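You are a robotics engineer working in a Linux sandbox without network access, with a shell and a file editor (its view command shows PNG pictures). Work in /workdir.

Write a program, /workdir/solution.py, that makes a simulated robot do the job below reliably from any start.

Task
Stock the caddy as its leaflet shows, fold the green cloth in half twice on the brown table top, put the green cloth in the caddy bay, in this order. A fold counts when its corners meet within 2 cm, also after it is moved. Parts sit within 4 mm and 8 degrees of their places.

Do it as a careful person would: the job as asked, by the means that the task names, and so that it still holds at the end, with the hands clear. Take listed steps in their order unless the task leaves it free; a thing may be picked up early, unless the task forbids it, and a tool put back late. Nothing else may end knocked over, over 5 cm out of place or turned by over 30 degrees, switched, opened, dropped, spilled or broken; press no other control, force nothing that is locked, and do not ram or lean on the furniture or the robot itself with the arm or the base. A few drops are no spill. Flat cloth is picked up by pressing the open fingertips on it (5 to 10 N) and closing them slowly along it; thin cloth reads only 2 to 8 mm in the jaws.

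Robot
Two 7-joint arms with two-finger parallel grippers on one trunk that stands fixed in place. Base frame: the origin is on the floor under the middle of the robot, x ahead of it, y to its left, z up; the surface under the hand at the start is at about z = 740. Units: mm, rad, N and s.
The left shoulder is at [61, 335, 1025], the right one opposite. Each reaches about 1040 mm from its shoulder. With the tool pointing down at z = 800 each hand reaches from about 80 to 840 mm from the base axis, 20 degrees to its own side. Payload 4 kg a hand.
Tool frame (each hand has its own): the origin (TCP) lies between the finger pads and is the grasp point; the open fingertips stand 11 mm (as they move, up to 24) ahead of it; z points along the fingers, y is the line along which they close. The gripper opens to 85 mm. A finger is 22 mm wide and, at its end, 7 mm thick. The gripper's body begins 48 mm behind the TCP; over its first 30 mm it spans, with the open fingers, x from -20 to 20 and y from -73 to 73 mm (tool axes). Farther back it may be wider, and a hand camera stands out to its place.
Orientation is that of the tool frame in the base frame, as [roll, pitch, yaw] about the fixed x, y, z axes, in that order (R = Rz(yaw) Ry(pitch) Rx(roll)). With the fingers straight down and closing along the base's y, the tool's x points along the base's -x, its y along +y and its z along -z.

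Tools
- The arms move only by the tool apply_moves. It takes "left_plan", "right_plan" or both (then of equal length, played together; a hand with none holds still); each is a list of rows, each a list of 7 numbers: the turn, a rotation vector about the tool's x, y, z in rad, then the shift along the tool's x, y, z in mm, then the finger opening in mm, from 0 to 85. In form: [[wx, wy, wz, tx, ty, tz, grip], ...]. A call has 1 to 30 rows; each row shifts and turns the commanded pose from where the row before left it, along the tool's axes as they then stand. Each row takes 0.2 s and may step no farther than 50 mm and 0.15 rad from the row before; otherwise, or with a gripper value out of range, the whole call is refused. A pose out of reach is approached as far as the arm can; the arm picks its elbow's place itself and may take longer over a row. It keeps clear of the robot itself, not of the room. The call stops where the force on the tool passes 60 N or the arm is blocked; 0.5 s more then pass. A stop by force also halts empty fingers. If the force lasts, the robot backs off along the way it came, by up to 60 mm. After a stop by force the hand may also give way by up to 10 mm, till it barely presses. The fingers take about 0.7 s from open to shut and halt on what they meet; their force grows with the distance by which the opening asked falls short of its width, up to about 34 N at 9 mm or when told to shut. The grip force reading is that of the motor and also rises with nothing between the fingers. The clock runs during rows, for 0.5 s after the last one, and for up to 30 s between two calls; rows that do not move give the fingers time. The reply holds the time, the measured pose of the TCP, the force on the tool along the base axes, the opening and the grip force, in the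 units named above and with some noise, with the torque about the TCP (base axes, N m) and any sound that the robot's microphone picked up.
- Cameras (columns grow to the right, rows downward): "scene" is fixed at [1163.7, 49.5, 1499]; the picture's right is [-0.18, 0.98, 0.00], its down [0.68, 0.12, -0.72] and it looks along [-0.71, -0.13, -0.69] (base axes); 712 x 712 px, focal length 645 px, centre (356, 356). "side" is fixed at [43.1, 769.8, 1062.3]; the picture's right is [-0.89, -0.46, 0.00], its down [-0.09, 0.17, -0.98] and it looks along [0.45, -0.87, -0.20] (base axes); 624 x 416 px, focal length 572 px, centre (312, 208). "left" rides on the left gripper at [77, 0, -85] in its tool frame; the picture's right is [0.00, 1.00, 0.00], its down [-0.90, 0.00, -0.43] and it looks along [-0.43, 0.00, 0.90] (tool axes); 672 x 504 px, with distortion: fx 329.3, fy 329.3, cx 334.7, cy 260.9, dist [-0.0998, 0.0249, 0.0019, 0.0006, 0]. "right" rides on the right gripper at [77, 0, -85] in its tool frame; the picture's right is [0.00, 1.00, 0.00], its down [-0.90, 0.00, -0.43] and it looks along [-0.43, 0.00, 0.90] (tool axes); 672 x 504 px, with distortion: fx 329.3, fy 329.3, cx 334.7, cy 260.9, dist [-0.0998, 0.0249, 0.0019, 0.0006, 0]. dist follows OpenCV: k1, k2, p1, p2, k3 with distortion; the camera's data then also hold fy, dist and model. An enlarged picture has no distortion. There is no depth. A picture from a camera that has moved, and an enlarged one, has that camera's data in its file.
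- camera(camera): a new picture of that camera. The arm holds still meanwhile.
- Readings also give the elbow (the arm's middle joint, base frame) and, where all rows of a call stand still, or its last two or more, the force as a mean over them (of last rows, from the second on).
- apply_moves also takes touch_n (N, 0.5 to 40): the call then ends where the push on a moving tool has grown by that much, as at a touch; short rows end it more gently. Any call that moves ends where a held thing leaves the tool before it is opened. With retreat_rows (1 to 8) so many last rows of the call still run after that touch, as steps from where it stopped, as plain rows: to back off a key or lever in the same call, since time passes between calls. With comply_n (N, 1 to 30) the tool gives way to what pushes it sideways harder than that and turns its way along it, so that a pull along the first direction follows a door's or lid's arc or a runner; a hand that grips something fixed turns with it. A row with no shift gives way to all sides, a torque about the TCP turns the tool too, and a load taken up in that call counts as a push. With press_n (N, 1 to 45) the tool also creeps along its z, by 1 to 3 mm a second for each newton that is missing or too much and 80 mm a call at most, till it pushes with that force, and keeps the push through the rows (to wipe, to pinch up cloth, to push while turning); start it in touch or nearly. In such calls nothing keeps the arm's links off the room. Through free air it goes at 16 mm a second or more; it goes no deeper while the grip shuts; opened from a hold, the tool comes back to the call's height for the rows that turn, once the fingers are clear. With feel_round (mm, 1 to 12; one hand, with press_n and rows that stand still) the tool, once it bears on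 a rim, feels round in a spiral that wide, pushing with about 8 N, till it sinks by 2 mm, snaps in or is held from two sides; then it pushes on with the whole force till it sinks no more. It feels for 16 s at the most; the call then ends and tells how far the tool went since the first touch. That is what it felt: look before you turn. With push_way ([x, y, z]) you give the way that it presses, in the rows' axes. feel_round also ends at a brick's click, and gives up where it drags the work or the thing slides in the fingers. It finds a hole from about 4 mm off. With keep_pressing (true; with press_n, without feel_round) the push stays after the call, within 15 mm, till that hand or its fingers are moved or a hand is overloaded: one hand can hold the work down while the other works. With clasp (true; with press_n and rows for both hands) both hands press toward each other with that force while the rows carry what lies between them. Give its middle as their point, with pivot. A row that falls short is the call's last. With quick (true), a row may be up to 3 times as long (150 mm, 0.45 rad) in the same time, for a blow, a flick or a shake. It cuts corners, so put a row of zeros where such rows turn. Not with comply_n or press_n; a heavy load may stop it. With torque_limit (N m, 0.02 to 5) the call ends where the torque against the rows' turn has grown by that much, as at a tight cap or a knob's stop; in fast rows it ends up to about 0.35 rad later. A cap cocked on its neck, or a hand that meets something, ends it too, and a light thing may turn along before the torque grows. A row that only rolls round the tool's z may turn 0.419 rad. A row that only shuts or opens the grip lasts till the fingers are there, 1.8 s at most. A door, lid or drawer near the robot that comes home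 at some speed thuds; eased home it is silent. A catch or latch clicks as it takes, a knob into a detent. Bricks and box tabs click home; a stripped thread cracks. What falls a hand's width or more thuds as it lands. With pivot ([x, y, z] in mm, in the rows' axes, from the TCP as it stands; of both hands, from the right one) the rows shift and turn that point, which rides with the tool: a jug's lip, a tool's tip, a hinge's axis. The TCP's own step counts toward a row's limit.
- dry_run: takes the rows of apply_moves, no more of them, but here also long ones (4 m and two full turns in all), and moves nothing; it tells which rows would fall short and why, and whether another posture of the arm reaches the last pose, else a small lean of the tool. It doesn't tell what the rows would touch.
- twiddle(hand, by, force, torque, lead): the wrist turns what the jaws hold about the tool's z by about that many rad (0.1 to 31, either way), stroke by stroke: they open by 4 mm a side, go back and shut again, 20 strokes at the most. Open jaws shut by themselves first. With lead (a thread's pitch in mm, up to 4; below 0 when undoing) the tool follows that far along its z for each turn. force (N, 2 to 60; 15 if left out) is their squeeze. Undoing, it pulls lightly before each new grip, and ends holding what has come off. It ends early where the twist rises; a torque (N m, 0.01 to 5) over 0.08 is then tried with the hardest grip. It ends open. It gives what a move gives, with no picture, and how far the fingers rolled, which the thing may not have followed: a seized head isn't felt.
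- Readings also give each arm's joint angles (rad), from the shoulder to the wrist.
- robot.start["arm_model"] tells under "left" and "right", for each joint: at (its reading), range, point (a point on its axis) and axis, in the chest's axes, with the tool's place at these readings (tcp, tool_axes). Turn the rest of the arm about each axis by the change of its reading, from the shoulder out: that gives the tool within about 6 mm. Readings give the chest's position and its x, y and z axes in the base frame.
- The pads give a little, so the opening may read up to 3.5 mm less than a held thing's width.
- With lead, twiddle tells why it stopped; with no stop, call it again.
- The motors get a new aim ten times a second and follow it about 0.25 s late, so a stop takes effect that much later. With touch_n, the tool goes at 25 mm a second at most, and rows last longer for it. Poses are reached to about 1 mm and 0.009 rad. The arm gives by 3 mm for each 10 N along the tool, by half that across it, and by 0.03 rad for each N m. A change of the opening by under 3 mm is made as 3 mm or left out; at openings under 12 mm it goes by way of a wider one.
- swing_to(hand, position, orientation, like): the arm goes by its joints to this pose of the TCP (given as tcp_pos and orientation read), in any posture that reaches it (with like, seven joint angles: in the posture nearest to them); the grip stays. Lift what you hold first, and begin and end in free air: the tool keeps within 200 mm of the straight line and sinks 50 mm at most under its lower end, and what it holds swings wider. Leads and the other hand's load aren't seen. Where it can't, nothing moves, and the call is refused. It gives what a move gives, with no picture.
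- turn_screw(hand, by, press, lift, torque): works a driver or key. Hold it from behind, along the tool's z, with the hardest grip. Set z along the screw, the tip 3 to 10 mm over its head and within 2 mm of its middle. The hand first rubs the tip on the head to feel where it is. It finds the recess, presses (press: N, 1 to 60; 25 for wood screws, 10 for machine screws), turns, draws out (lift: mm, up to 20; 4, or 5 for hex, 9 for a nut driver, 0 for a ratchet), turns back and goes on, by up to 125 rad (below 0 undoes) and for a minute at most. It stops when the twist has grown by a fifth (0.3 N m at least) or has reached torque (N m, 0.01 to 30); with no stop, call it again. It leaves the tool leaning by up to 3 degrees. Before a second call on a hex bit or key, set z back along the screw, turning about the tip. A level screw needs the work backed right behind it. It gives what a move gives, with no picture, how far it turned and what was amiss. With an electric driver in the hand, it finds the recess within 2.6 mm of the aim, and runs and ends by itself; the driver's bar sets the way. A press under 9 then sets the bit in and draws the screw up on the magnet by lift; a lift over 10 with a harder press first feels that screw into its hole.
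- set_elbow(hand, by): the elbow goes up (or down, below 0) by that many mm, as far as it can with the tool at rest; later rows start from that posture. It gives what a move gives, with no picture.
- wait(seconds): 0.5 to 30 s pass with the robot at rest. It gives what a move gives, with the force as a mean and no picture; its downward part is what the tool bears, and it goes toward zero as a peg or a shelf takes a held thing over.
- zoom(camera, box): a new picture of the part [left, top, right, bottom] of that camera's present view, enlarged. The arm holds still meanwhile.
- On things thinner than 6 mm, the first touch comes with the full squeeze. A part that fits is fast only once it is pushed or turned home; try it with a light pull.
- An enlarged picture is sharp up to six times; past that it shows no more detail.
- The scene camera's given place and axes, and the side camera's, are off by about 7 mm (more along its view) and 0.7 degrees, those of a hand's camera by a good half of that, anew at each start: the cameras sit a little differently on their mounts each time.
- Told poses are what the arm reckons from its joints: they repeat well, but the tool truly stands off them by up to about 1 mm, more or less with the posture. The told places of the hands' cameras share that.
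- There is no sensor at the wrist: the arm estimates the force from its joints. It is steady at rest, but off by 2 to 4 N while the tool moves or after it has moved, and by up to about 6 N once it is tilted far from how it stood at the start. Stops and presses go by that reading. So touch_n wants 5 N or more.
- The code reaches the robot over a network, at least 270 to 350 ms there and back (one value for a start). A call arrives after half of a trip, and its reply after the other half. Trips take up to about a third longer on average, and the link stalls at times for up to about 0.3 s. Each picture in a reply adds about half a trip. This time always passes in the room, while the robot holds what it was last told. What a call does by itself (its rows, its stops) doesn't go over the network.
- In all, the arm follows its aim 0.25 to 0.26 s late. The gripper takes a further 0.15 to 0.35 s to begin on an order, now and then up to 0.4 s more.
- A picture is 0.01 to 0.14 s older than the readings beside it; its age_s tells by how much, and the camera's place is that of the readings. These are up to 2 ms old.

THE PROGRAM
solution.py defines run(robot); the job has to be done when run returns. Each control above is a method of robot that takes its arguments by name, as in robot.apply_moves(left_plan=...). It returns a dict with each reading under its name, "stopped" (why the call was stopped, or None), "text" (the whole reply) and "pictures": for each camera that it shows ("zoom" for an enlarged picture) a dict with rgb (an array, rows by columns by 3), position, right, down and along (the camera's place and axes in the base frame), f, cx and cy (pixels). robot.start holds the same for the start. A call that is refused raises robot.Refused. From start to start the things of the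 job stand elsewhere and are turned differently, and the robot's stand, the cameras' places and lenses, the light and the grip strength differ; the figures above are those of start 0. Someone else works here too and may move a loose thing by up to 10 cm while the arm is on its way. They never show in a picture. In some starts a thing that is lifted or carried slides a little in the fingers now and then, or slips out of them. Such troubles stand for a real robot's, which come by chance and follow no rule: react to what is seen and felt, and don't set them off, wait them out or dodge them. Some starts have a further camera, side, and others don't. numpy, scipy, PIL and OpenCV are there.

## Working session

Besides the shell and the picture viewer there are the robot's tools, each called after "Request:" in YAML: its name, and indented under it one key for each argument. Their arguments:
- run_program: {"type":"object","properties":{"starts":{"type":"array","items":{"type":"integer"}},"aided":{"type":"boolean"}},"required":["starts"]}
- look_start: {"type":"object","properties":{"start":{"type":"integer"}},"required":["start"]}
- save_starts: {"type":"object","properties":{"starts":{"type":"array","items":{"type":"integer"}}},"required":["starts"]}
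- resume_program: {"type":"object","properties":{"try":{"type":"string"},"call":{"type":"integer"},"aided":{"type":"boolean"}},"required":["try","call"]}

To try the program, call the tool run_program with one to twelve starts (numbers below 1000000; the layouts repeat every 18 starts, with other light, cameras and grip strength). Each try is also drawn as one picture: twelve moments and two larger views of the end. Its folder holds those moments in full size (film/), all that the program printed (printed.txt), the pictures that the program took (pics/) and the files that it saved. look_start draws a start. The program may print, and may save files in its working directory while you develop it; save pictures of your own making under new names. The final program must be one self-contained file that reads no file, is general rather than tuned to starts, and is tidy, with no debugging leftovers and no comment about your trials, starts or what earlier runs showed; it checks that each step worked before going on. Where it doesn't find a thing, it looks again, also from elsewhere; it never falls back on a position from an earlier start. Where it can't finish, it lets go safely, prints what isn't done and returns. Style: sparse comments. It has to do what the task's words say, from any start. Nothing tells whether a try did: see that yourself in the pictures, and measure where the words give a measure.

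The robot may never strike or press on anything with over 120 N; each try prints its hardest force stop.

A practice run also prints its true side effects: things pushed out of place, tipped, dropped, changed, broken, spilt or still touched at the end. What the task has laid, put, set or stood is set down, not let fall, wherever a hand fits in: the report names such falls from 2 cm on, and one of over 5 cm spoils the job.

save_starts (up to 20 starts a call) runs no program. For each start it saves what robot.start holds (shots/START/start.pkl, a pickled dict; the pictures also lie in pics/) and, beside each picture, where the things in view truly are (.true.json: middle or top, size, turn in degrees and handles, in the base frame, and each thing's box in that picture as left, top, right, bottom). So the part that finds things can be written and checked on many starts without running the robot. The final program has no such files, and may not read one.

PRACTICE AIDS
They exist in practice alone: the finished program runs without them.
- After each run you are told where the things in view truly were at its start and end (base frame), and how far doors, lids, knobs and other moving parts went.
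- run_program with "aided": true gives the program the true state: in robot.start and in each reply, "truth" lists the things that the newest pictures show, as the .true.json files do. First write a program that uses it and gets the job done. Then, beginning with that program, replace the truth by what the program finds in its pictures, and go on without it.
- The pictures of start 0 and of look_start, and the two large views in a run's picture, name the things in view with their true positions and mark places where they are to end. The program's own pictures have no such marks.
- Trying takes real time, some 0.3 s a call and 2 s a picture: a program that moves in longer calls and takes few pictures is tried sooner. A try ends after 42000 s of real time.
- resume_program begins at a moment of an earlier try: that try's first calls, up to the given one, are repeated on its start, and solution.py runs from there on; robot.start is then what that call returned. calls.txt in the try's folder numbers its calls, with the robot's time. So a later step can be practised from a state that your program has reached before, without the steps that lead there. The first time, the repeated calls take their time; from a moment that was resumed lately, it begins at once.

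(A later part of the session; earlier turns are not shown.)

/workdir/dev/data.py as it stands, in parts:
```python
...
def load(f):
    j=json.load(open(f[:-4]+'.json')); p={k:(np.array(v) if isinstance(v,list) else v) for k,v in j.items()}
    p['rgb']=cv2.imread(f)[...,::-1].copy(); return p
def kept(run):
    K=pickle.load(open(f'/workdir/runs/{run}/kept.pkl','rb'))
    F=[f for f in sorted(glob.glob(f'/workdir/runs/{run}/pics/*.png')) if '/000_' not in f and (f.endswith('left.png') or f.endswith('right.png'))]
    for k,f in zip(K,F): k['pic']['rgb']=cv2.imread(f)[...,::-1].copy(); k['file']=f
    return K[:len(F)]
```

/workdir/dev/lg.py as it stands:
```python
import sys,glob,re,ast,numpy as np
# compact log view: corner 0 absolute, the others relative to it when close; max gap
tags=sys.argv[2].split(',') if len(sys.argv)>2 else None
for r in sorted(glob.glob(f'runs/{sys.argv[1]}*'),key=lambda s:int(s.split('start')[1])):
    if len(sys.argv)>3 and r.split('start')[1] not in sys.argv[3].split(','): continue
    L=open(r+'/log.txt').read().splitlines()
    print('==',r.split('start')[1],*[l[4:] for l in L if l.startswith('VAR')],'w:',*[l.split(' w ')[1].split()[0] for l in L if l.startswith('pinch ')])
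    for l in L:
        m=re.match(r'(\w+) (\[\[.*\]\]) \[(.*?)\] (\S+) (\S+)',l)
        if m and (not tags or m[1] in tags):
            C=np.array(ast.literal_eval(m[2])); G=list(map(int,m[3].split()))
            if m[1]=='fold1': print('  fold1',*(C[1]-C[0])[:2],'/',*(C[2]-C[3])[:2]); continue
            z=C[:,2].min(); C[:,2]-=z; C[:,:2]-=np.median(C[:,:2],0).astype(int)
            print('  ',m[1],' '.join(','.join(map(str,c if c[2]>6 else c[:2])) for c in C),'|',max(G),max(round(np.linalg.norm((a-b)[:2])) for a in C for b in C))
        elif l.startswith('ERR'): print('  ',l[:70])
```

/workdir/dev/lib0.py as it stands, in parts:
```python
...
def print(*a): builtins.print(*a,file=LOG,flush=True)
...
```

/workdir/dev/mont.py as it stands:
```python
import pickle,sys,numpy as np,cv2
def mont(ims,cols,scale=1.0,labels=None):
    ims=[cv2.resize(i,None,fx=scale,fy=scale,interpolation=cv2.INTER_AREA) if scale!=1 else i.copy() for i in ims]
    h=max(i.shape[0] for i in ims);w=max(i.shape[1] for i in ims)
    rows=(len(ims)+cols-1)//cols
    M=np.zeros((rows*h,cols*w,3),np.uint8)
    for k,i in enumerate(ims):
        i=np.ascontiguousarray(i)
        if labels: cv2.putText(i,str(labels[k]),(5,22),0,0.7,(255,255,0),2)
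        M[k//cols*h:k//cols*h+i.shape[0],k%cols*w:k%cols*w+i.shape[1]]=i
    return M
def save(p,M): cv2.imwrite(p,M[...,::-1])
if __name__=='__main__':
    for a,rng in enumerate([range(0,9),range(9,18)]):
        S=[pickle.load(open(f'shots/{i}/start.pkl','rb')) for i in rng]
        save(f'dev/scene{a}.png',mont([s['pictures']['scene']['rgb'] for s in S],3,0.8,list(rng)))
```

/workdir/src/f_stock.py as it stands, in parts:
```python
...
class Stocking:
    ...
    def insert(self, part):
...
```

```bash
cd /workdir; python3 dev/lg.py 014 fold1,fold2,S13,S14,Apinch,laid,bay | cut -c1-120; python3 - <<'E'
import json,glob
t=json.load(open(glob.glob('shots/0/pics/*scene*.true.json')[0]))
for x in (t if isinstance(t,list) else t.get('things',t)):
    if 'cloth' in str(x)[:60]: print(x)
E
```

```text
== 54 0 0 ts (22, 40, 0.5, 0, 0) w: 2.9 2.9 6.8 3.9
   ERR Mishap('the filler tub is not where it was') Traceback (most recen
  fold1 0 10 / 1 8
   fold2 -3,-2,14 -5,2 3,6 3,-2 | 16 10
   Apinch 1,-7,14 -8,2 0,7 0,-1 | 19 14
   laid 7,-13,12 -3,-6 0,12,7 0,5 | 26 26
   bay 7,-12,11 -4,-6 0,12,7 0,5 | 25 25
== 55 1 None ts (25, 42, 0.08, 0, 0) w: 2.8 7.2 3.5 4.8
  fold1 -7 6 / 0 2
   fold2 -4,-11,19 -8,6,12 4,2 5,-2 | 24 17
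   Apinch -3,-1,14 -6,7,9 4,1 5,-2 | 17 14
   laid 9,-7 -6,0,9 1,0 0,0 | 17 17
   bay 10,-7 -5,0,8 1,0 0,0 | 17 17
== 56 2 1 ss (25, 42, 0.08, 25, 0) w: 2.9 2.9 6.1 6.8
   ERR Failed('the roller sleeve could not be seated') Traceback (most re
  fold1 0 10 / 1 8
   fold2 0,-1,15 -3,5,9 1,1 0,-7 | 16 12
   Apinch 4,1,15 -4,4,8 1,0 0,-8 | 18 13
   laid 34,-3 1,8,7 -3,3 -1,-5 | 37 37
   bay 35,-4 3,7,7 -3,3 -2,-7 | 39 39
== 57 3 None ss (25, 42, 0.08, 0, 0) w: 3.2 2.3 7.1 4.8
  fold1 0 9 / 0 9
   fold2 0,-17,26 -4,4,8 0,5 1,-4 | 33 22
   Apinch 2,-2,12 -4,2,8 0,3 1,-5 | 12 9
   laid 12,-2 5,-1 -4,1,8 -4,1 | 17 16
   bay 12,-2 5,-1 -4,1,8 -4,1 | 17 16
== 58 4 2 ww (25, 42, 0.08, 0, 1) w: 2.3 2.9 8.8 6.8
  fold1 1 13 / 0 8
   fold2 67,-170 -6,1 1,8 0,-1 | 190 190
   Apinch 43,10 10,11 -10,-10 -10,-18 | 60 60
   laid 35,-6,30 15,29,23 -14,5 -15,-6 | 58 50
   bay 35,-6,30 15,29,23 -14,5 -15,-6 | 58 50
== 59 5 None ww (25, 42, 0.08, 0, 0) w: 2.4 2.4 8.0 4.4
  fold1 3 11 / 1 9
   fold2 -1,-4,17 -2,6,7 2,4 2,-5 | 18 12
   Apinch 2,-2,12 -4,4,7 0,3 0,-6 | 13 11
   laid 13,-10,12 -2,0,12 0,-1,11 0,0 | 20 18
   bay 13,-10,12 -2,0,12 0,-1,11 0,0 | 20 18
== 60 6 0 ww (18, 36, 0.08, 0, 1) w: 2.4 2.4 5.6 8.4
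  fold1 -1 10 / -1 8
   fold2 -1,-1,13 -4,3,8 2,2 3,-7 | 15 12
   Apinch 0,0,10 -4,1,7 1,0 2,-9 | 14 12
   laid 3,0,8 -6,-1,8 0,0,8 0,0 | 10 9
   bay 4,0,8 -6,-1,9 0,0,9 0,0 | 11 10
== 62 8 1 ts (18, 36, 0.08, 0, 0) w: 2.7 2.7 6.6 6.6
   ERR Failed('the roller sleeve could not be seated') Traceback (most re
  fold1 1 11 / 0 9
   fold2 0,-2,13 -3,2,7 1,3 1,-6 | 14 9
   Apinch 2,-1,12 -4,1,7 0,2 0,-7 | 14 9
   ERR Mishap('the right hand fell short of a pose') Traceback (most rece
== 64 10 2 ss (22, 40, 0.5, 0, 0) w: 2.1 2.4 5.7 3.9
  fold1 2 10 / 0 9
   fold2 -2,-1,15 -2,3,8 3,2 4,-7 | 17 12
   Apinch 4,-3,11 -6,3 0,3 0,-6 | 13 12
   laid 5,-5,12 -5,-1,8 1,3 -1,0 | 14 11
   bay 5,-5,12 -5,-1,8 1,3 -1,0 | 14 11
== 65 11 2 ww (25, 42, 0.08, 25, 0) w: 2.3 2.3 7.6 8.7
   ERR Failed('the stain bottle could not be seated') Traceback (most rec
  fold1 1 10 / 0 9
   fold2 -1,-6,22 -2,6,9 2,5 1,-4 | 24 12
   Apinch 5,0,10 -4,1,8 0,0 0,-9 | 14 11
   ERR Mishap('the right hand fell short of a pose') Traceback (most rece
== 68 14 None ss (18, 36, 0.08, 0, 0) w: 2.1 2.8 3.9 6.4
  fold1 6 11 / 0 10
   fold2 -8,1,14 2,0,7 0,4 0,-6 | 18 11
   Apinch -3,1,9 1,-1 0,2 0,-8 | 13 10
   laid 17,-5 1,-1,10 -2,1,14 0,0 | 24 20
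   bay 17,-5 1,-1,10 -2,1,14 0,0 | 24 20
== 70 16 1 ts (25, 42, 0.08, 0, 1) w: 3.2 2.7 8.4 11.1
   ERR Failed('the roller sleeve could not be seated') Traceback (most re
  fold1 1 10 / 2 9
   fold2 1,-3,14 -3,4,8 2,3 0,-6 | 14 10
   Apinch 4,0,15 -4,2,7 0,0 0,-9 | 18 12
   laid 18,-10,12 2,-1,7 -2,10 -3,1 | 30 28
   bay 18,-15,17 2,-1,7 -2,10 -3,0 | 36 32
{'name': 'green cloth', 'centre': [547.0, 122.0, 741.0], 'corners': [[394.0, 298.0, 741.0], [386.0, -67.0, 741.0], [691.0, -67.0, 741.0], [699.0, 298.0, 741.0]], 'top_z': 743.0, 'own_corners': [[386.0, -67.0, 741.0], [691.0, -67.0, 741.0], [699.0, 298.0, 741.0], [394.0, 298.0, 741.0]], 'lies_open': 1.0, 'box': [334, 358, 613, 562]}
```

```bash
cd /workdir; cat dev/data.py; ls runs/016_start106 runs/016_start106/pics | tail -30 | tr '\n' ' '; ls runs/016_start106/film; pip list 2>/dev/null | grep -i -E "mujoco|torch|jax|numba|taichi|warp|bullet"; which gcc g++ cc
```

```text
import json,glob,pickle,numpy as np,cv2,sys,os
np.set_printoptions(precision=2,suppress=True,linewidth=200)
sys.path.insert(0,'/workdir/dev')
from mont import mont,save
def src(*names):
    g={}
    for f in sorted(glob.glob('/workdir/src/[a-y]_*.py')):
        if not names or os.path.basename(f)[0] in names: exec(compile(open(f).read(),f,'exec'),g)
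    return g
def truth(i):
    T={}
    for f in sorted(glob.glob(f'/workdir/shots/{i}/pics/*.true.json')):
        for t in json.load(open(f))['things']: T[t['name']]=t
    return T
def start(i): return pickle.load(open(f'/workdir/shots/{i}/start.pkl','rb'))
def load(f):
    j=json.load(open(f[:-4]+'.json')); p={k:(np.array(v) if isinstance(v,list) else v) for k,v in j.items()}
    p['rgb']=cv2.imread(f)[...,::-1].copy(); return p
def kept(run):
    K=pickle.load(open(f'/workdir/runs/{run}/kept.pkl','rb'))
    F=[f for f in sorted(glob.glob(f'/workdir/runs/{run}/pics/*.png')) if '/000_' not in f and (f.endswith('left.png') or f.endswith('right.png'))]
    for k,f in zip(K,F): k['pic']['rgb']=cv2.imread(f)[...,::-1].copy(); k['file']=f
    return K[:len(F)]
283_right.json 283_right.png 296_left.json 296_left.png 303_left.json 303_left.png 305_left.json 305_left.png 311_left.json 311_left.png 318_left.json 318_left.png 320_left.json 320_left.png 326_left.json 326_left.png 333_left.json 333_left.png 335_left.json 335_left.png 341_left.json 341_left.png 355_left.json 355_left.png 358_right.json 358_right.png 364_right.json 364_right.png 372_right.json 372_right.png 00_0s.png
01_43s.png
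02_70s.png
03_99s.png
04_148s.png
05_209s.png
06_242s.png
07_305s.png
08_368s.png
09_458s.png
10_512s.png
11_592s.pngwhich: no gcc in (/usr/local/sbin:/usr/local/bin:/usr/sbin:/usr/bin:/sbin:/bin)
which: no g++ in (/usr/local/sbin:/usr/local/bin:/usr/sbin:/usr/bin:/sbin:/bin)
which: no cc in (/usr/local/sbin:/usr/local/bin:/usr/sbin:/usr/bin:/sbin:/bin)
```

```bash
cd /workdir; cat dev/mont.py; cat > dev/t27.py <<'E'
import sys; sys.path.insert(0,'dev')
from data import *
rows=[]
for r in sys.argv[1:]:
    K=kept(r)[-4:]
    rows.append(np.hstack([cv2.resize(k['pic']['rgb'][:420,60:612],None,fx=.72,fy=.72,interpolation=cv2.INTER_AREA) for k in K]))
cv2.imwrite('dev/a.png',np.vstack(rows)[...,::-1])
E
python3 dev/t27.py 016_start90 016_start106 016_start104
```

```text
import pickle,sys,numpy as np,cv2
def mont(ims,cols,scale=1.0,labels=None):
    ims=[cv2.resize(i,None,fx=scale,fy=scale,interpolation=cv2.INTER_AREA) if scale!=1 else i.copy() for i in ims]
    h=max(i.shape[0] for i in ims);w=max(i.shape[1] for i in ims)
    rows=(len(ims)+cols-1)//cols
    M=np.zeros((rows*h,cols*w,3),np.uint8)
    for k,i in enumerate(ims):
        i=np.ascontiguousarray(i)
        if labels: cv2.putText(i,str(labels[k]),(5,22),0,0.7,(255,255,0),2)
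        M[k//cols*h:k//cols*h+i.shape[0],k%cols*w:k%cols*w+i.shape[1]]=i
    return M
def save(p,M): cv2.imwrite(p,M[...,::-1])
if __name__=='__main__':
    for a,rng in enumerate([range(0,9),range(9,18)]):
        S=[pickle.load(open(f'shots/{i}/start.pkl','rb')) for i in rng]
        save(f'dev/scene{a}.png',mont([s['pictures']['scene']['rgb'] for s in S],3,0.8,list(rng)))
```

View /workdir/dev/a.png

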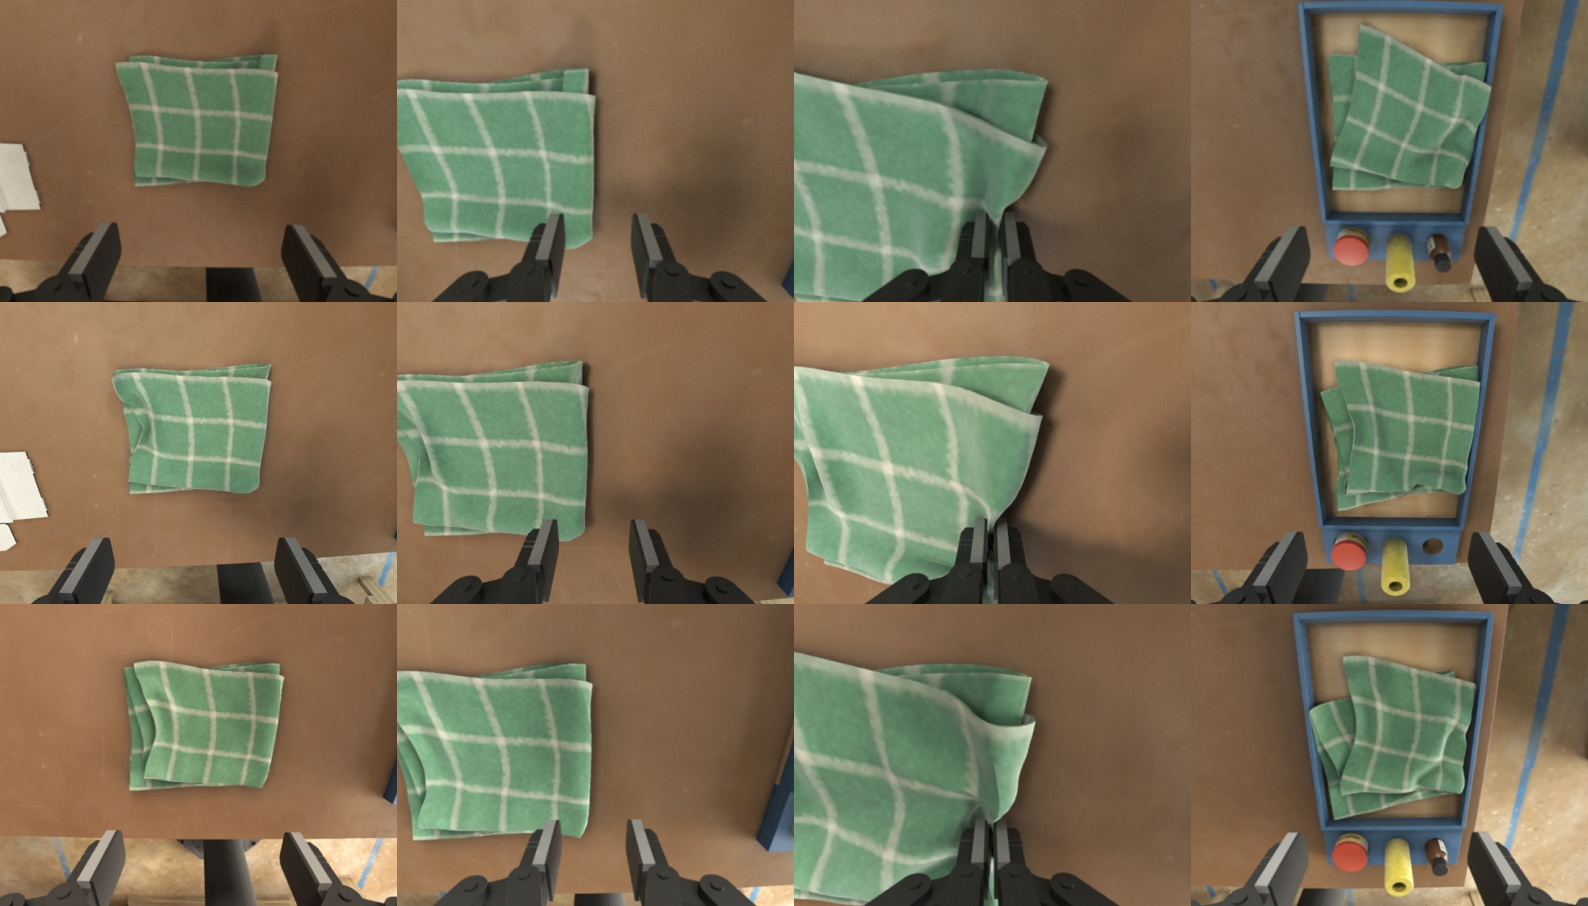

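```bash
cd /workdir; cat src/f_stock.py
```

```text
# ---------------------------------------------------------------- stocking

def hand_points(grip):
    """Points on the outside of the fingers, the gripper and its camera, in the tool frame."""
    tip, half = tip_reach(grip), grip / 2
    points = [(x * wide, y * side, z) for x in (-1, 0, 1) for y in (-1, 1) for wide, side, z in (
        (11, half, tip), (11, half + 8, tip), (11, half + 11, tip - 18), (12, half + 16, tip - 35), (16, half + 27, tip - 48),
        (20, 63 + grip / 8, -52), (20, 63 + grip / 8, -80), (20, 30, -48))]
    points += [(*p[:2], z) for p in 45 * ring(12) for z in (-80, -120)]
    points += [(x, y, -72) for x in (45, 65, 95) for y in (-46, -23, 0, 23, 46)]
    return np.array(points, float)


def clearance(points, posts):
    """Least distance of the points from upright cylinders (place, radius, top)."""
    return min([np.maximum(np.hypot(*(points[:, :2] - place[:2]).T) - radius, points[:, 2] - top).min()
                for place, radius, top in posts] + [99.0])


def upright_tilt(axis):
    """How far the hand leans, away from its camera, when a part with this axis in the tool frame is upright."""
    return np.arctan2(axis[0], -axis[2])


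def resting_tilt(axis):
    """The tilt at which the hand sets such a part down: upright if it can lean that far, else lying."""
    if abs(axis[1]) > 0.7:
        return 0.0
    tilt = upright_tilt(axis)
    return tilt if abs(tilt) < 0.7 else wrap(tilt + np.pi / 2, np.pi)


class Stocking:
    """Finds the caddy and the parts and seats them, with the right hand. `held` is (foot, axis) in the tool frame."""

    def __init__(self, rig):
        self.rig, self.arm, self.parts = rig, rig.right, leaflet_parts()
        self.caddy, self.held, self.span = None, None, 0

    def views_round(self, place):
        turns = (-1, 0, 1) if self.arm.pose()[3] < np.pi else (1, 0, -1)
        return [self.arm.look_at(place - 35 * k * Y, np.pi + k * np.pi / 2, 400) for k in turns]

    def survey(self):
        """Finds the caddy and the parts beside it, and sets the hand camera's mount by the caddy."""
        arm = self.arm
        views = self.rig.start_views()
        older = [view for view in views if view.mount is arm.mount]
        guess = spot_caddy(older) or spot_caddy(views)
        arm.swing(arm.vantage(guess.centre if guess else arm.position, np.pi, 400))
        for attempt in range(4):
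            views = self.views_round((guess.centre if guess else at((560, -300 + 150 * attempt), 0)) + 95 * Y)
            guess = spot_caddy(views)
            self.caddy = guess and fit_caddy(guess, views + older, (14, 8, 4, 3), arm.mount)
            if self.caddy:
                self.spot_parts(views)
                return
            arm.mount[:], older = 0, []
            guess = guess or spot_caddy(self.rig.fixed_views())
        raise Failed('the caddy was not found')

    def refit(self, views, guess=None):
        """Sharpens the caddy's place; tells whether the pictures show it where it was, or where guessed."""
        covers = [part.body(part.foot, part.axis, 3) for part in self.parts if part.foot is not None]
        caddy = fit_caddy(guess or self.caddy, views, (14, 8, 4, 3) if guess else (5, 3, 2), covers=covers)
        note('  caddy', caddy and caddy.point(-127, 0, 0) - self.caddy.point(-127, 0, 0))  #dev
        if caddy:
            self.caddy = caddy
            for part in self.parts:
                part.foot = caddy.point(*part.seat) if part.seated else part.foot
        return caddy is not None

    def find_caddy(self):
        for offset in (0, 150 * Y, -150 * Y):
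            views = self.views_round(self.caddy.centre + offset)
            if self.refit(views, spot_caddy(views)):
                return
        raise Failed('the caddy was not found again')

    def spot_parts(self, views):
        """Notes where the pictures show the parts that are still loose; gives those."""
        poses = {part: spot_part(views, part, self.caddy.floor) for part in self.parts if not part.seated}
        for part, pose in poses.items():
            part.foot, part.axis = pose or (part.foot, part.axis)
            told(self.rig, part, pose and pose[0], f'spot {pose and pose[1]}')  #dev
        return [part for part, pose in poses.items() if pose]

    def find(self, part):
        """Looks for the part where it was last seen, and then over the rest of the table."""
        places = [self.caddy.centre + offset for offset in (150 * Y, 0, 330 * Y, -200 * Y)]
        for place in places if part.foot is None else [part.foot, *places]:
            views = self.views_round(place)
            self.refit(views)
            if part in self.spot_parts(views):
                return
        raise Failed(f'the {part.name} was not found')

    def posts(self, but):
        """What stands on the table and on the caddy."""
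        posts = [(self.caddy.point(*Caddy.PEG, 0), 8, Caddy.PEG_TOP)]
        for part in self.parts:
            if part is not but and part.foot is not None:
                top = part.body(part.foot, part.axis)[:, 2].max()
                posts += [(part.foot + k * part.height * part.axis, part.radius, top) for k in (0, 0.5, 1)]
        return posts

    def room(self, part, position, yaw, lean, grip):
        """How much room the hand has in this pose."""
        points = position + hand_points(grip) @ attitude(yaw, lean).T
        own = self.caddy.own(points)
        outside = (abs(own[:, :2]) - Caddy.HALF).max(1)
        inside = np.min([own[:, 0] - Caddy.BAY[0], Caddy.BAY[1] - own[:, 0], Caddy.BAY[2] - abs(own[:, 1])], 0)
        above = 2 * (own[:, 2] - np.where(own[:, 0] < Caddy.BAY[0] - 8, Caddy.BLOCK, Caddy.RIM))
        # The leaflet may stand right behind a far part, leaning back.
        behind = max(part.body(part.foot, part.axis, 8)[:, 0].max(), self.caddy.centre[0] + Caddy.HALF[0] + 20)
        return min(clearance(points, self.posts(part)), np.max([outside, inside, above], 0).min(),
                   (behind + 0.4 * (points[:, 2] - TABLE) - points[:, 0]).min())

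    def grasps(self, part):
        """Ways to take the part: the TCP's place, the yaw, the tilt and the span between the jaws."""
        across = 2 * part.radius
        if part.standing:
            for yaw, tilt in product(np.arange(24) * np.pi / 12, np.arange(-4, 5) * 0.15):
                yield part.foot + Z * (part.hold + tip_reach(across) * np.cos(tilt) + 11 * abs(tilt)), yaw, tilt, across
            return
        ways = list(product(range(0, 4, 1 if part.axis[2] < 0.25 else 2), np.arange(-2, 3) * 0.25))
        # To stand a lying part up the hand leans far over its top, and there is room for that only toward the right.
        for quarter, tilt in ways + [(0, 0.95)] * bool(part.axis[1] < -0.8):
            yaw, span = angle_of(part.axis) + quarter * np.pi / 2, part.height if quarter % 2 else across
            along = attitude(yaw, tilt * heading(yaw))[:, 2]
            tip = part.foot + part.axis * part.height / 2 + 8 * along
            tip[2] = max(tip[2], part.body(part.foot, part.axis)[:, 2].min() + 5 + 11 * np.sin(abs(tilt)))
            yield tip - tip_reach(span) * along, yaw, tilt, span

    def best_grasp(self, part):
        """The one with most room. The hand leans only as far as the reach asks, or to stand the part up."""
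        options = []
        for position, yaw, tilt, span in self.grasps(part):
            lean = tilt * heading(yaw)
            axis = part.axis @ attitude(yaw, lean)
            if self.arm.reaches(position + 60 * Z, yaw, lean) and -0.65 < resting_tilt(axis) < 0.9:
                room = self.room(part, position, yaw, lean, min(span + 18, 85))
                stands = -axis[2] > 0.78 and room > 4
                turn = abs(self.arm.roll(position, yaw, lean) - np.pi)
                merit = min(room, 22) + 40 * stands - 25 * abs(tilt) - 12 * (span == part.height) - turn
                options.append((merit, position, yaw, tilt, span))
        if not options:
            raise Failed(f'the {part.name} is out of reach')
        note('  grasp merit', round(max(o[0] for o in options)))  #dev
        return max(options, key=lambda o: o[0])[1:]

    def seat_yaw(self, part):
        """The yaw with most room at the part's seat."""
        options = []
        for yaw in self.caddy.pose[2] + np.arange(0, 2 * np.pi, np.pi / 8):
            lean = upright_tilt(self.held[1]) * heading(yaw)
            position = self.caddy.point(*part.seat) - attitude(yaw, lean) @ self.held[0]
            if self.arm.reaches(position + 80 * Z, yaw, lean):
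                room = self.room(part, position, yaw, lean, 2 * part.radius + 14)
                inward = -heading(yaw) @ unit(self.caddy.centre - at(position, 0))
                options.append((min(room, 18) + 3 * inward - abs(self.arm.roll(position, yaw, lean) - np.pi), yaw))
        if not options:
            raise Mishap(f'the seat of the {part.name} is out of reach')
        return max(options)[1]

    def measure(self, view, part, reaches):
        """Sharpens the part's place; tells whether the picture shows it there."""
        mark = part.foot + part.mark_middle * part.axis

        def placing(x):
            axis = rotation(x[2] * Z) @ part.axis
            return mark + at(x, 0) - part.mark_middle * axis, axis

        # A mark that is about as long as it is wide tells nothing of the direction.
        swing = 0.01 if abs(part.mark[2] - part.mark[1] - 2 * part.mark[0]) > 20 else 1e-4
        foot, axis, agree = fit_part(view, part, placing, np.array([2, 2, swing]) * reaches[0], reaches)
        told(self.rig, part, foot, f'measure {agree:.2f} {evidence(view, part, foot, axis):.2f}')  #dev
        if agree > 0.3:
            part.foot, part.axis = foot, axis
        return agree > 0.3 and evidence(view, part, foot, axis) > 0.3

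    def pick(self, part):
        arm = self.arm
        position, yaw, tilt, self.span = self.best_grasp(part)
        lean, middle = tilt * heading(yaw), part.height / 2
        offset = position - part.foot - middle * part.axis
        above = Z * (part.body(part.foot, part.axis)[:, 2].max() + 18 + tip_reach(self.span) - position[2])
        arm.fly(arm.pulled_in(at(position, CRUISE), lean), yaw, lean, grip=min(self.span + 18, 85))
        for reaches in ((9, 5, 2.5), (4, 2.5, 1.5)):
            if not self.measure(arm.look(), part, reaches):
                raise Mishap(f'the {part.name} is not where it was')
            position = part.foot + middle * part.axis + offset
            arm.go(dict(to=position + above))
        if arm.go(dict(to=position + above - 10 * Z), dict(to=position), touch_n=12):
            raise Mishap(f'the hand met something on its way to the {part.name}')
        arm.go(dict(grip=self.span - 12), rest=2)
        note('grip', part.name, arm.width, arm.read('finger_force'), 'tilt', round(tilt, 2), 'yaw', round(yaw, 2))  #dev
        if not self.holding():
            raise Mishap(f'the {part.name} is not in the jaws')
        view = arm.look()
        self.measure(view, part, (3, 2, 1.5))
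        self.note_held(view, part)

    def holding(self):
        return abs(self.arm.width - self.span + 1) < 5

    def note_held(self, view, part):
        self.held = (part.foot - self.arm.position) @ self.arm.axes, part.axis @ self.arm.axes
        part.in_camera = view.local(part.foot), part.axis @ view.pose()[1]

    def in_hand(self, view, part):
        """Notes how the part now sits in the jaws: as before, unless the picture clearly shows that it slid."""
        if not self.holding():
            raise Mishap(f'the {part.name} slipped')
        (eye, axes), grasp, across = view.pose(), self.arm.position, self.arm.axes[:, 1]
        foot, axis = eye + axes @ part.in_camera[0], axes @ part.in_camera[1]

        def fit(sunk, tipped):
            def placing(x):
                turn = rotation((tipped + x[2]) * across)
                return grasp + turn @ (foot - grasp) - (sunk + x[0]) * Z + x[1] * np.cross(across, Z), turn @ axis
            return fit_part(view, part, placing, np.array([4, 3, 0.05]), (3, 2, 1.5))

        now = fit(0, 0)
        for tips in ([0], np.arange(-3, 4) * 0.1):
            if now[2] < 0.7:
                best = max((fit(sunk, tipped) for sunk in range(0, 21, 3) for tipped in tips),
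                           key=lambda f: f[2] - np.linalg.norm(f[0] - foot) / 200)
                now = best if best[2] > now[2] + 0.15 else now
        note('  in hand', (now[0] - foot) @ self.arm.axes, 57 * (now[1] - axis), round(now[2], 2), self.arm.width)  #dev
        part.foot, part.axis = now[:2] if now[2] > 0.7 and np.linalg.norm(now[0] - foot) > 2 else (foot, axis)
        told(self.rig, part, part.foot, 'held')  #dev
        self.note_held(view, part)

    def carry(self, part, foot, yaw, tilt):
        """Takes the held part's foot to that place, as low as what stands between allows."""
        arm, lean = self.arm, tilt * heading(yaw)
        start = arm.pose()
        end = arm.changed(start, dict(to=foot - attitude(yaw, lean) @ self.held[0], yaw=yaw, lean=lean))
        points = np.r_[hand_points(self.span), part.body(*self.held), [self.held[0]]]
        way = np.concatenate([at(p, end[2]) + points @ attitude(p[3], p[4:7]).T for p in np.linspace(start, end, 40)])
        rise = next((r for r in range(0, 90, 10) if clearance(way + r * Z, self.posts(part)) > 9), 90)
        arm.go(dict(z=end[2] + rise), dict(to=end[:3] + rise * Z, yaw=yaw, lean=lean), dict(to=end[:3]), step=35)

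    def line_up(self, part):
        """Brings the part over its seat, until a picture shows both as they were thought to be."""
        for _ in range(5):
            held, above = self.held, self.caddy.point(*part.seat[:2], max(part.entry + 12, Caddy.RIM + 12))
            self.carry(part, above, self.seat_yaw(part), upright_tilt(held[1]))
            view = self.arm.look()
            self.in_hand(view, part)
            if not self.refit([view]):
                self.find_caddy()
            elif np.linalg.norm(self.held[0] - held[0]) < 4 and abs(upright_tilt(self.held[1]) - upright_tilt(held[1])) < 0.07:
                return
        raise Mishap(f'the {part.name} could not be lined up with its seat')

    def insert(self, part):
        arm, seat = self.arm, self.caddy.point(*part.seat)
        goal, depth = seat - arm.axes @ self.held[0], part.entry - seat[2]
        arm.go(dict(to=goal + Z * (depth + 5)))
        touched = arm.go(dict(to=goal + Z * (depth + 3)), dict(to=goal), touch_n=8, step=4)
        note('  down', touched, arm.position - goal, arm.read('contact_force'))  #dev
        if touched and arm.position[2] - goal[2] > 5:
            self.rig.play({arm: [[0] * 6 + [arm.grip]] * 3}, press_n=10, feel_round=3, push_way=(-Z @ arm.axes).tolist())
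            note('  felt', arm.position - goal)  #dev
        return arm.position[2] - goal[2] < min(depth - 4, 12)

    def release(self, part):
        part.foot, part.axis = self.arm.position + self.arm.axes @ self.held[0], self.arm.axes @ self.held[1]
        self.held = None
        self.arm.go(dict(grip=min(self.span + 12, 85)))
        self.arm.go(dict(by=Z * (part.height - part.hold + 25)))

    def set_in_bay(self, part):
        """Sets the held part down in the bay: upright if it can be, else lying with its top toward the right."""
        middle, tilt = self.caddy.bay, resting_tilt(self.held[1])
        axes = {yaw: attitude(yaw, tilt * heading(yaw)) @ self.held[1] for yaw in np.pi * np.array([1.5, 1.25, 1, 0.75, 0.5])}
        yaw = min(axes, key=lambda a: (not self.arm.reaches(middle + 90 * Z, a, tilt * heading(a)), round(2 * axes[a][1])))
        foot = middle - at(part.height / 2 * axes[yaw], part.body(np.zeros(3), axes[yaw])[:, 2].min())
        self.carry(part, foot + 40 * Z, yaw, tilt)
        self.arm.go(dict(by=-20 * Z))
        self.arm.go(dict(by=-24 * Z), touch_n=7, step=4)
        self.release(part)

    def sits(self, view, part):
        self.refit([view])
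        seat = self.caddy.point(*part.seat)
        foot, _, agree = fit_part(view, part, lambda x: (seat + x, Z), np.array([4, 4, 0.7]), (3, 2, 1.5))
        told(self.rig, part, foot, f'sits {agree:.2f} {foot - seat}')  #dev
        return agree > 0.4 and dist(foot, seat) < 4 and abs(foot[2] - seat[2]) < 6

    def advance(self, part):
        """One round with the part: stands it up if it has fallen over, else seats it. Tells whether it then sits."""
        if dist(part.foot, self.caddy.point(*part.seat)) < 10:
            if self.sits(self.arm.look_at(part.foot, self.caddy.pose[2] + np.pi, 240), part):
                return True
        self.pick(part)
        if not part.standing:
            self.set_in_bay(part)
            return False
        for _ in range(3):
            self.line_up(part)
            if self.insert(part):
                self.release(part)
                return self.sits(self.arm.look(), part)
        raise Mishap(f'the {part.name} does not go into its seat')

    def let_go(self, part):
        """Frees the hand after a mishap; a part that it still holds is set down first."""
        if self.held is not None and self.holding():
            self.set_in_bay(part)
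        self.held = None
        self.arm.go(dict(grip=min(self.span + 18, 85)))

    def stock(self, part):
        for attempt in range(9):
            try:
                if attempt or part.foot is None:
                    self.let_go(part)
                    self.find(part)
                if self.advance(part):
                    part.seated, part.foot, part.axis = True, self.caddy.point(*part.seat), Z
                    return
            except Mishap as mishap:
                note('MISHAP', mishap)  #dev
                self.arm.look(); self.rig.fixed_views()  #dev
                continue
        self.let_go(part)
        raise Failed(f'the {part.name} could not be seated')
```

```bash
cd /workdir; cat src/d_parts.py; sed -n 1,60p src/c_caddy.py
```

```text
# ---------------------------------------------------------------- the parts

class Part:
    """A round part. Its mark is the cylinder (colour, radius, from and to what height) by which it is seen."""

    def __init__(self, name, radius, height, mark, hold, seat):
        self.name, self.radius, self.height = name, radius, height
        self.tone, self.mark = mark[0], mark[1:]
        self.mark_middle, self.hold, self.seat = (mark[2] + mark[3]) / 2, hold, seat
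        self.reversible = seat[2] == Caddy.BLOCK
        self.entry = Caddy.PEG_TOP if self.reversible else Caddy.BLOCK
        self.foot, self.axis, self.in_camera, self.seated = None, Z, None, False

    def rims(self, foot, axis, mark=None):
        radius, low, high = mark or self.mark
        a = unit(np.cross(axis, X if abs(axis[0]) < 0.7 else Y))
        rim = radius * ring(48) @ np.array([a, np.cross(axis, a), axis])
        return np.r_[foot + low * axis + rim, foot + high * axis + rim]

    def body(self, foot, axis, margin=0):
        return self.rims(foot, axis, (self.radius + margin, -margin, self.height + margin))

    @property
    def standing(self):
        return self.axis[2] > 0.96


def leaflet_parts():
    """The parts in the order of the leaflet's steps, each with its seat in the caddy."""
    return [Part('filler tub', 24.5, 42, ('red', 24.4, 34.2, 41.7), 25, (*Caddy.HOLES[0][:2], Caddy.FLOOR)),
            Part('roller sleeve', 17, 76, ('yellow', 16.7, 1.7, 76.1), 44, (*Caddy.PEG, Caddy.BLOCK)),
            Part('stain bottle', 14.5, 66, ('grey', 10.4, 51.3, 66), 24, (*Caddy.HOLES[1][:2], Caddy.FLOOR))]


def fit_part(view, part, placing, spread, reaches=(5, 2.5, 1.5)):
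    """Fits the mark's silhouette; placing(x) gives (foot, axis). Gives them and the share of the edge that agrees."""
    ways, axes, x = ring(60), view.pose()[1], np.zeros(len(spread))

    def extremes(x):
        rims = part.rims(*placing(x))
        d = view.local(rims)
        out = d / d[:, 2:] @ ways.T
        return rims[out.argmax(0)], out.max(0), d[:, 2].mean()

    for reach in reaches:
        points, _, depth = extremes(x)
        # The glossy cap has no steady colour of its own: close by, any edge will do.
        image = view.shades if part.tone == 'grey' and reach <= 3 else view.contrast(part.tone)
        hits, sound = view.edges(points, ways @ axes.T, image, reach, 7)
        if sound.sum() < 12:
            return (*placing(x), 0.0)
        d = view.local(hits)
        seen = (d / d[:, 2:] * ways).sum(1)
        fit = least_squares(lambda x: np.r_[((extremes(x)[1] - seen) * depth)[sound], x / spread], x,
                            loss='cauchy', f_scale=reach / 5, x_scale=spread)
        x = fit.x
    agree = (abs(fit.fun[:sound.sum()]) < 0.5 + depth / 500).sum() / max(view.shows(points).sum(), 24)
    return (*placing(x), agree)


def guess_part(view, part, floor, leaning):
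    """Poses (foot, axis) that would explain a blob of the mark's colour: leaning, or else standing or lying."""
    if leaning:
        axes = np.concatenate([np.sin(a) * ring(16) + np.cos(a) * Z for a in (0.35, 0.7, 1.0, 1.3)])
        stances = [(None, z, axes) for z in range(755, 840, 7)]
    else:
        stances = [(level, level + rise, axes) for level in (TABLE, Caddy.FLOOR, Caddy.BLOCK)
                   for rise, axes in ((part.mark_middle, [Z]), (part.radius, ring(36)))]
    mask = cv2.morphologyEx(view.tone(part.tone).astype(np.uint8), cv2.MORPH_OPEN, np.ones((3, 3)))
    for contour in cv2.findContours(mask, cv2.RETR_EXTERNAL, cv2.CHAIN_APPROX_SIMPLE)[0]:
        blob = cv2.convexHull(contour).astype(np.float32) + 0.5
        m = cv2.moments(blob)
        if m['m00'] < 40 or cv2.contourArea(contour) < 0.5 * m['m00']:
            continue
        ray = view.ray([m['m10'] / m['m00'], m['m01'] / m['m00']])
        for level, z, axes in stances:
            mark = view.lift(ray, z)
            borne = max(map(floor, mark + 45 * ring(6))) > TABLE if leaning else floor(mark) == level
            if not (borne and 250 < mark[0] < 1050 and abs(mark[1]) < 750 and view.shows(mark)):
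                continue
            for axis in axes:
                foot = mark - part.mark_middle * axis
                if leaning and not -4 < foot[2] - part.radius * np.hypot(*axis[:2]) - TABLE < 30:
                    continue
                shape = view.hull(part.rims(foot, axis))
                common = cv2.intersectConvexConvex(shape, blob)[0]
                if common > (0.35 if leaning else 0.5) * (cv2.contourArea(shape) + m['m00'] - common):
                    yield foot, axis


def evidence(view, part, foot, axis):
    """How much more of the mark's colour the picture has inside its silhouette than just round it."""
    shape = view.hull(part.rims(foot, axis))[:, 0] - 0.5
    low = np.maximum(shape.min(0).astype(int) - 12, 0)
    high = np.maximum(shape.max(0).astype(int) + 13, 0)
    window = np.s_[low[1]:high[1], low[0]:high[0]]
    clear, colour = view.clear[window], view.tone(part.tone)[window]
    if not clear.any():
        return 0.0
    inside = cv2.fillConvexPoly(np.zeros(clear.shape, np.uint8), ((shape - low) * 16).astype(np.int32), 1, shift=4)
    around = clear & (cv2.dilate(inside, np.ones((17, 17))) > cv2.dilate(inside, np.ones((3, 3))))
    inside = clear & (inside > 0)
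    if not around.any() or inside.sum() <= 0.4 * cv2.contourArea(shape):
        return 0.0
    return float(colour[inside].mean() - 1.5 * colour[around].mean())


def flanks(view, part, foot, axis):
    """How far the picture has an edge along both sides of the body, from 0 to 1."""
    side = unit(np.cross(axis, foot - view.eye))
    line = foot + np.linspace(0.08, 0.7, 12)[:, None] * part.height * axis
    share = 1.0
    for way in (side, -side):
        points = line[:, None] + (part.radius + np.linspace(-2.4, 2.4, 5))[:, None] * way
        shades = view.sample(points, view.shades)
        step = np.linalg.norm(shades[:, 2:] - shades[:, :-2], axis=-1).max(1)
        share *= np.mean(np.clip((step - 3) / 8, 0, 1) * view.shows(points[:, 2]))
    return float(share)


def spot_part(views, part, floor):
    """The pose (foot, axis) on which two pictures from different places agree best, or None."""
    def colour(pose):
        scores = sorted(evidence(view, part, *pose) for view in views)
        return (scores[-1] + 2 * scores[-2]) / 3

    def merit(pose):
        return colour(pose) + np.mean([flanks(view, part, *pose) for view in views])

    def moved(pose, turn, shift=0):
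        axis = rotation(turn) @ pose[1]
        return pose[0] + part.mark_middle * (pose[1] - axis) + shift, axis

    def guesses(leaning):
        return [pose for view in views for pose in guess_part(view, part, floor, leaning)]

    def polished(pose):
        for size, way in product((1, 1, 0.5, 0.5), np.eye(6) * np.repeat([0.12, 3], 3)):
            pose = max((moved(pose, k * way[:3], k * way[3:]) for k in (0, size, -size)), key=merit)
        return pose

    best = max(guesses(False), key=lambda pose: colour(pose) + 0.06 * pose[1][2], default=None)
    if best and not best[1][2]:
        best = max((moved(best, a * Z) for a in np.radians(range(0, 360, 5))), key=merit)
    if best: note('    flat', part.name[:6], best[1], round(colour(best), 2), round(merit(best), 2))  #dev
    if not (best and (colour(best) > 0.62 if best[1][2] else merit(best) > 1.2)):
        likely = [pose for pose in guesses(True) if colour(pose) > 0.15]
        leaning = max(map(polished, sorted(likely, key=merit)[-5:]), key=merit, default=None)
        if leaning: note('    lean', part.name[:6], leaning[1], round(colour(leaning), 2), round(merit(leaning), 2))  #dev
        if leaning and merit(leaning) > 1.1 and leaning[1][2] < 0.96:
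            best = leaning
        elif not best or colour(best) < 0.45 and merit(best) < 1.0:
            return None
    return moved(best, np.pi * Z) if part.reversible and best[1][1] > 0 and best[1][2] < 0.1 else best
# ---------------------------------------------------------------- the caddy

class Caddy:
    """The caddy's place. Its own x runs from the block with the holes toward the bay."""
    HALF = (162.5, 100.0)
    BAY = (-86.8, 157.0, 94.4)
    FLOOR, BLOCK, RIM, PEG_TOP = 746.0, 762.0, 770.0, 807.0
    HOLES = ((-127.6, 60.1, 24.4), (-127.6, -62.0, 15.5))
    PEG = (-127.3, -6.0)

    def __init__(self, x, y, turn):
        self.pose = np.array([x, y, turn], float)
        self.centre = np.array([x, y, 0.0])
        self.axes = rotation([0, 0, turn])

    def point(self, x, y, z):
        return self.centre + self.axes @ [x, y, z]

    def own(self, points):
        return (np.asarray(points) - self.centre) @ self.axes

    @property
    def bay(self):
        return self.point((self.BAY[0] + self.BAY[1]) / 2, 0, self.FLOOR)

    def floor(self, point):
        """The height of what bears a thing at this place."""
        own = self.own(point)
        if max(abs(own[:2]) / self.HALF) > 1:
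            return TABLE
        sunk = own[0] > self.BAY[0] or any(dist(own, hole) < hole[2] - 8 for hole in self.HOLES)
        return self.FLOOR if sunk else self.BLOCK

    def outline(self, view):
        """Points on the border of the blue paint as the camera sees it, with their outward normals."""
        (length, width), (near, far, inner) = self.HALF, self.BAY
        sides = [((-length, -85), (-length, 85), (-1, 0), self.BLOCK), ((length, -85), (length, 85), (1, 0), self.RIM),
                 ((near, -70), (near, 70), (1, 0), self.RIM), ((far, -70), (far, 70), (-1, 0), self.RIM)]
        for s in (1, -1):
            sides += [((-75, s * width), (150, s * width), (0, s), self.RIM),
                      ((-155, s * width), (-105, s * width), (0, s), self.BLOCK),
                      ((-65, s * inner), (135, s * inner), (0, -s), self.RIM)]
        rows = [[*p, *n, top, self.FLOOR] for a, b, n, top in sides for p in np.linspace(a, b, 12)]
        rows += [[x + r * n[0], y + r * n[1], -n[0], -n[1], self.BLOCK, self.BLOCK]
                 for x, y, r in self.HOLES for n in ring(32)]
        rows = np.array(rows)
        points, normals = rows[:, :2] @ self.axes.T[:2] + self.centre, rows[:, 2:4] @ self.axes.T[:2]
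        facing = ((view.told - points) * normals).sum(1) > 0
        points[:, 2] = np.where(facing, rows[:, 5], rows[:, 4])
        return points + normals * view.local(points)[:, 2:] * 0.2 / view.focal[0], normals


def spot_caddy(views):
    """Matches the caddy's plan against the blue in the pictures."""
    cells = grid((200, -750), (1050, 600), 4, 764)
    blue = sum(v.sample(cells, v.tone('blue')) * v.shows(cells) for v in views).astype(np.float32)
    patch = grid((-216, -216), (217, 217), 4, 0)
    best = (0, None)
    for turn in np.arange(0, 2 * np.pi, 0.06):
        x, y = np.moveaxis(Caddy(0, 0, turn).own(patch)[..., :2], -1, 0)
```

```bash
cd /workdir; for s in 90 92 93 95 98 101 104; do echo "== $s"; sed '/^stocked/q' runs/016_start$s/log.txt | grep -E "^(DROP|MISHAP|STOP|ERR|grip|stocked)" | cut -c1-75 | awk '{printf "%s; ", $0}' | sed 's/MISHAP the//g; s/ tilt / t/g; s/ yaw / y/g; s/grip //g; s/filler //g; s/roller //g; s/stain //g'; echo; done
```

```text
== 90
tub 48.7 42.1 t-0.15 y5.76; DROP at row 6 of 19;  tub slipped; tub 48.4 41.4 t0.0 y3.4; sleeve 34.4 43.1 t0.0 y4.45; bottle 28.8 42.8 t0.0 y3.93; stocked t 129.4 wall 470; 
== 92
tub 48.8 34.8 t0.0 y3.4; sleeve 34.8 34.2 t-0.15 y6.02; DROP at row 10 of 30;  sleeve slipped; sleeve 76.2 34.5 t0.0 y-0.17; STOP stopped in row 7 (right hand): the force on the tool changed by as muc; sleeve 34.8 35.6 t0.0 y3.14; STOP stopped in row 7 (right hand): the force on the tool changed by as muc; sleeve 34.8 34.7 t0.95 y-1.57; STOP stopped in row 7 (right hand): the force on the tool changed by as muc; sleeve 33.3 35.3 t0.0 y3.14; bottle 28.9 35.1 t0.0 y3.4; DROP at row 8 of 17;  bottle slipped;  bottle is not where it was; bottle 28.9 35.1 t0.0 y4.71; stocked t 309.6 wall 1129; 
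== 93
tub 48.0 37.3 t0.0 y3.67; sleeve 34.3 38.6 t0.3 y3.14; STOP stopped in row 13 (right hand): the held thing left the tool; the comm; MISHAP a move was stopped: stopped in row 13 (right hand): the held thing l; sleeve 33.9 38.8 t0.0 y3.14; bottle 28.9 38.9 t0.0 y3.67; DROP at row 10 of 17;  bottle slipped; bottle 28.9 38.9 t0.0 y2.62; stocked t 181.6 wall 696; 
== 95
tub 48.8 42.9 t0.0 y3.67; DROP at row 6 of 9;  tub slipped; tub 48.0 43.5 t0.0 y3.67; STOP stopped in row 6 (right hand): the force on the tool changed by as muc; STOP stopped in row 3 (right hand): it sank and bears again, or is held fro; tub 50.1 43.9 t0.0 y3.93; STOP stopped in row 5 (right hand): the force on the tool changed by as muc; STOP stopped in row 3 (right hand): it sank and bears again, or is held fro; sleeve 34.8 44.2 t0.0 y3.67; DROP at row 3 of 10;  sleeve slipped; sleeve 34.8 43.6 t0.0 y-1.05; sleeve 34.8 43.3 t0.95 y-1.57; sleeve 34.8 43.9 t0.0 y3.4; bottle 28.9 43.9 t0.15 y3.67; stocked t 280.1 wall 1096; 
== 98
tub 48.3 40.3 t0.0 y3.93; sleeve 33.6 41.3 t0.0 y3.4; DROP at row 5 of 11;  sleeve slipped; sleeve 75.9 41.9 t0.0 y3.05; sleeve 34.6 41.7 t0.95 y-1.57; sleeve 33.2 42.0 t0.0 y3.14; bottle 28.7 41.4 t0.0 y5.5; stocked t 199.0 wall 776; 
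== 101
tub 48.3 28.5 t0.0 y3.93; DROP at row 7 of 12;  tub slipped; tub 48.6 29.0 t0.0 y2.62; sleeve 34.3 28.9 t0.0 y3.4; bottle 28.7 28.7 t0.0 y4.19; stocked t 127.0 wall 451; 
== 104
tub 48.3 35.8 t0.0 y4.19; sleeve 34.0 37.3 t0.45 y3.14; DROP at row 10 of 14;  sleeve slipped; sleeve 33.1 36.3 t0.0 y3.14; bottle 28.3 37.0 t0.0 y4.45; stocked t 128.2 wall 478; 
```

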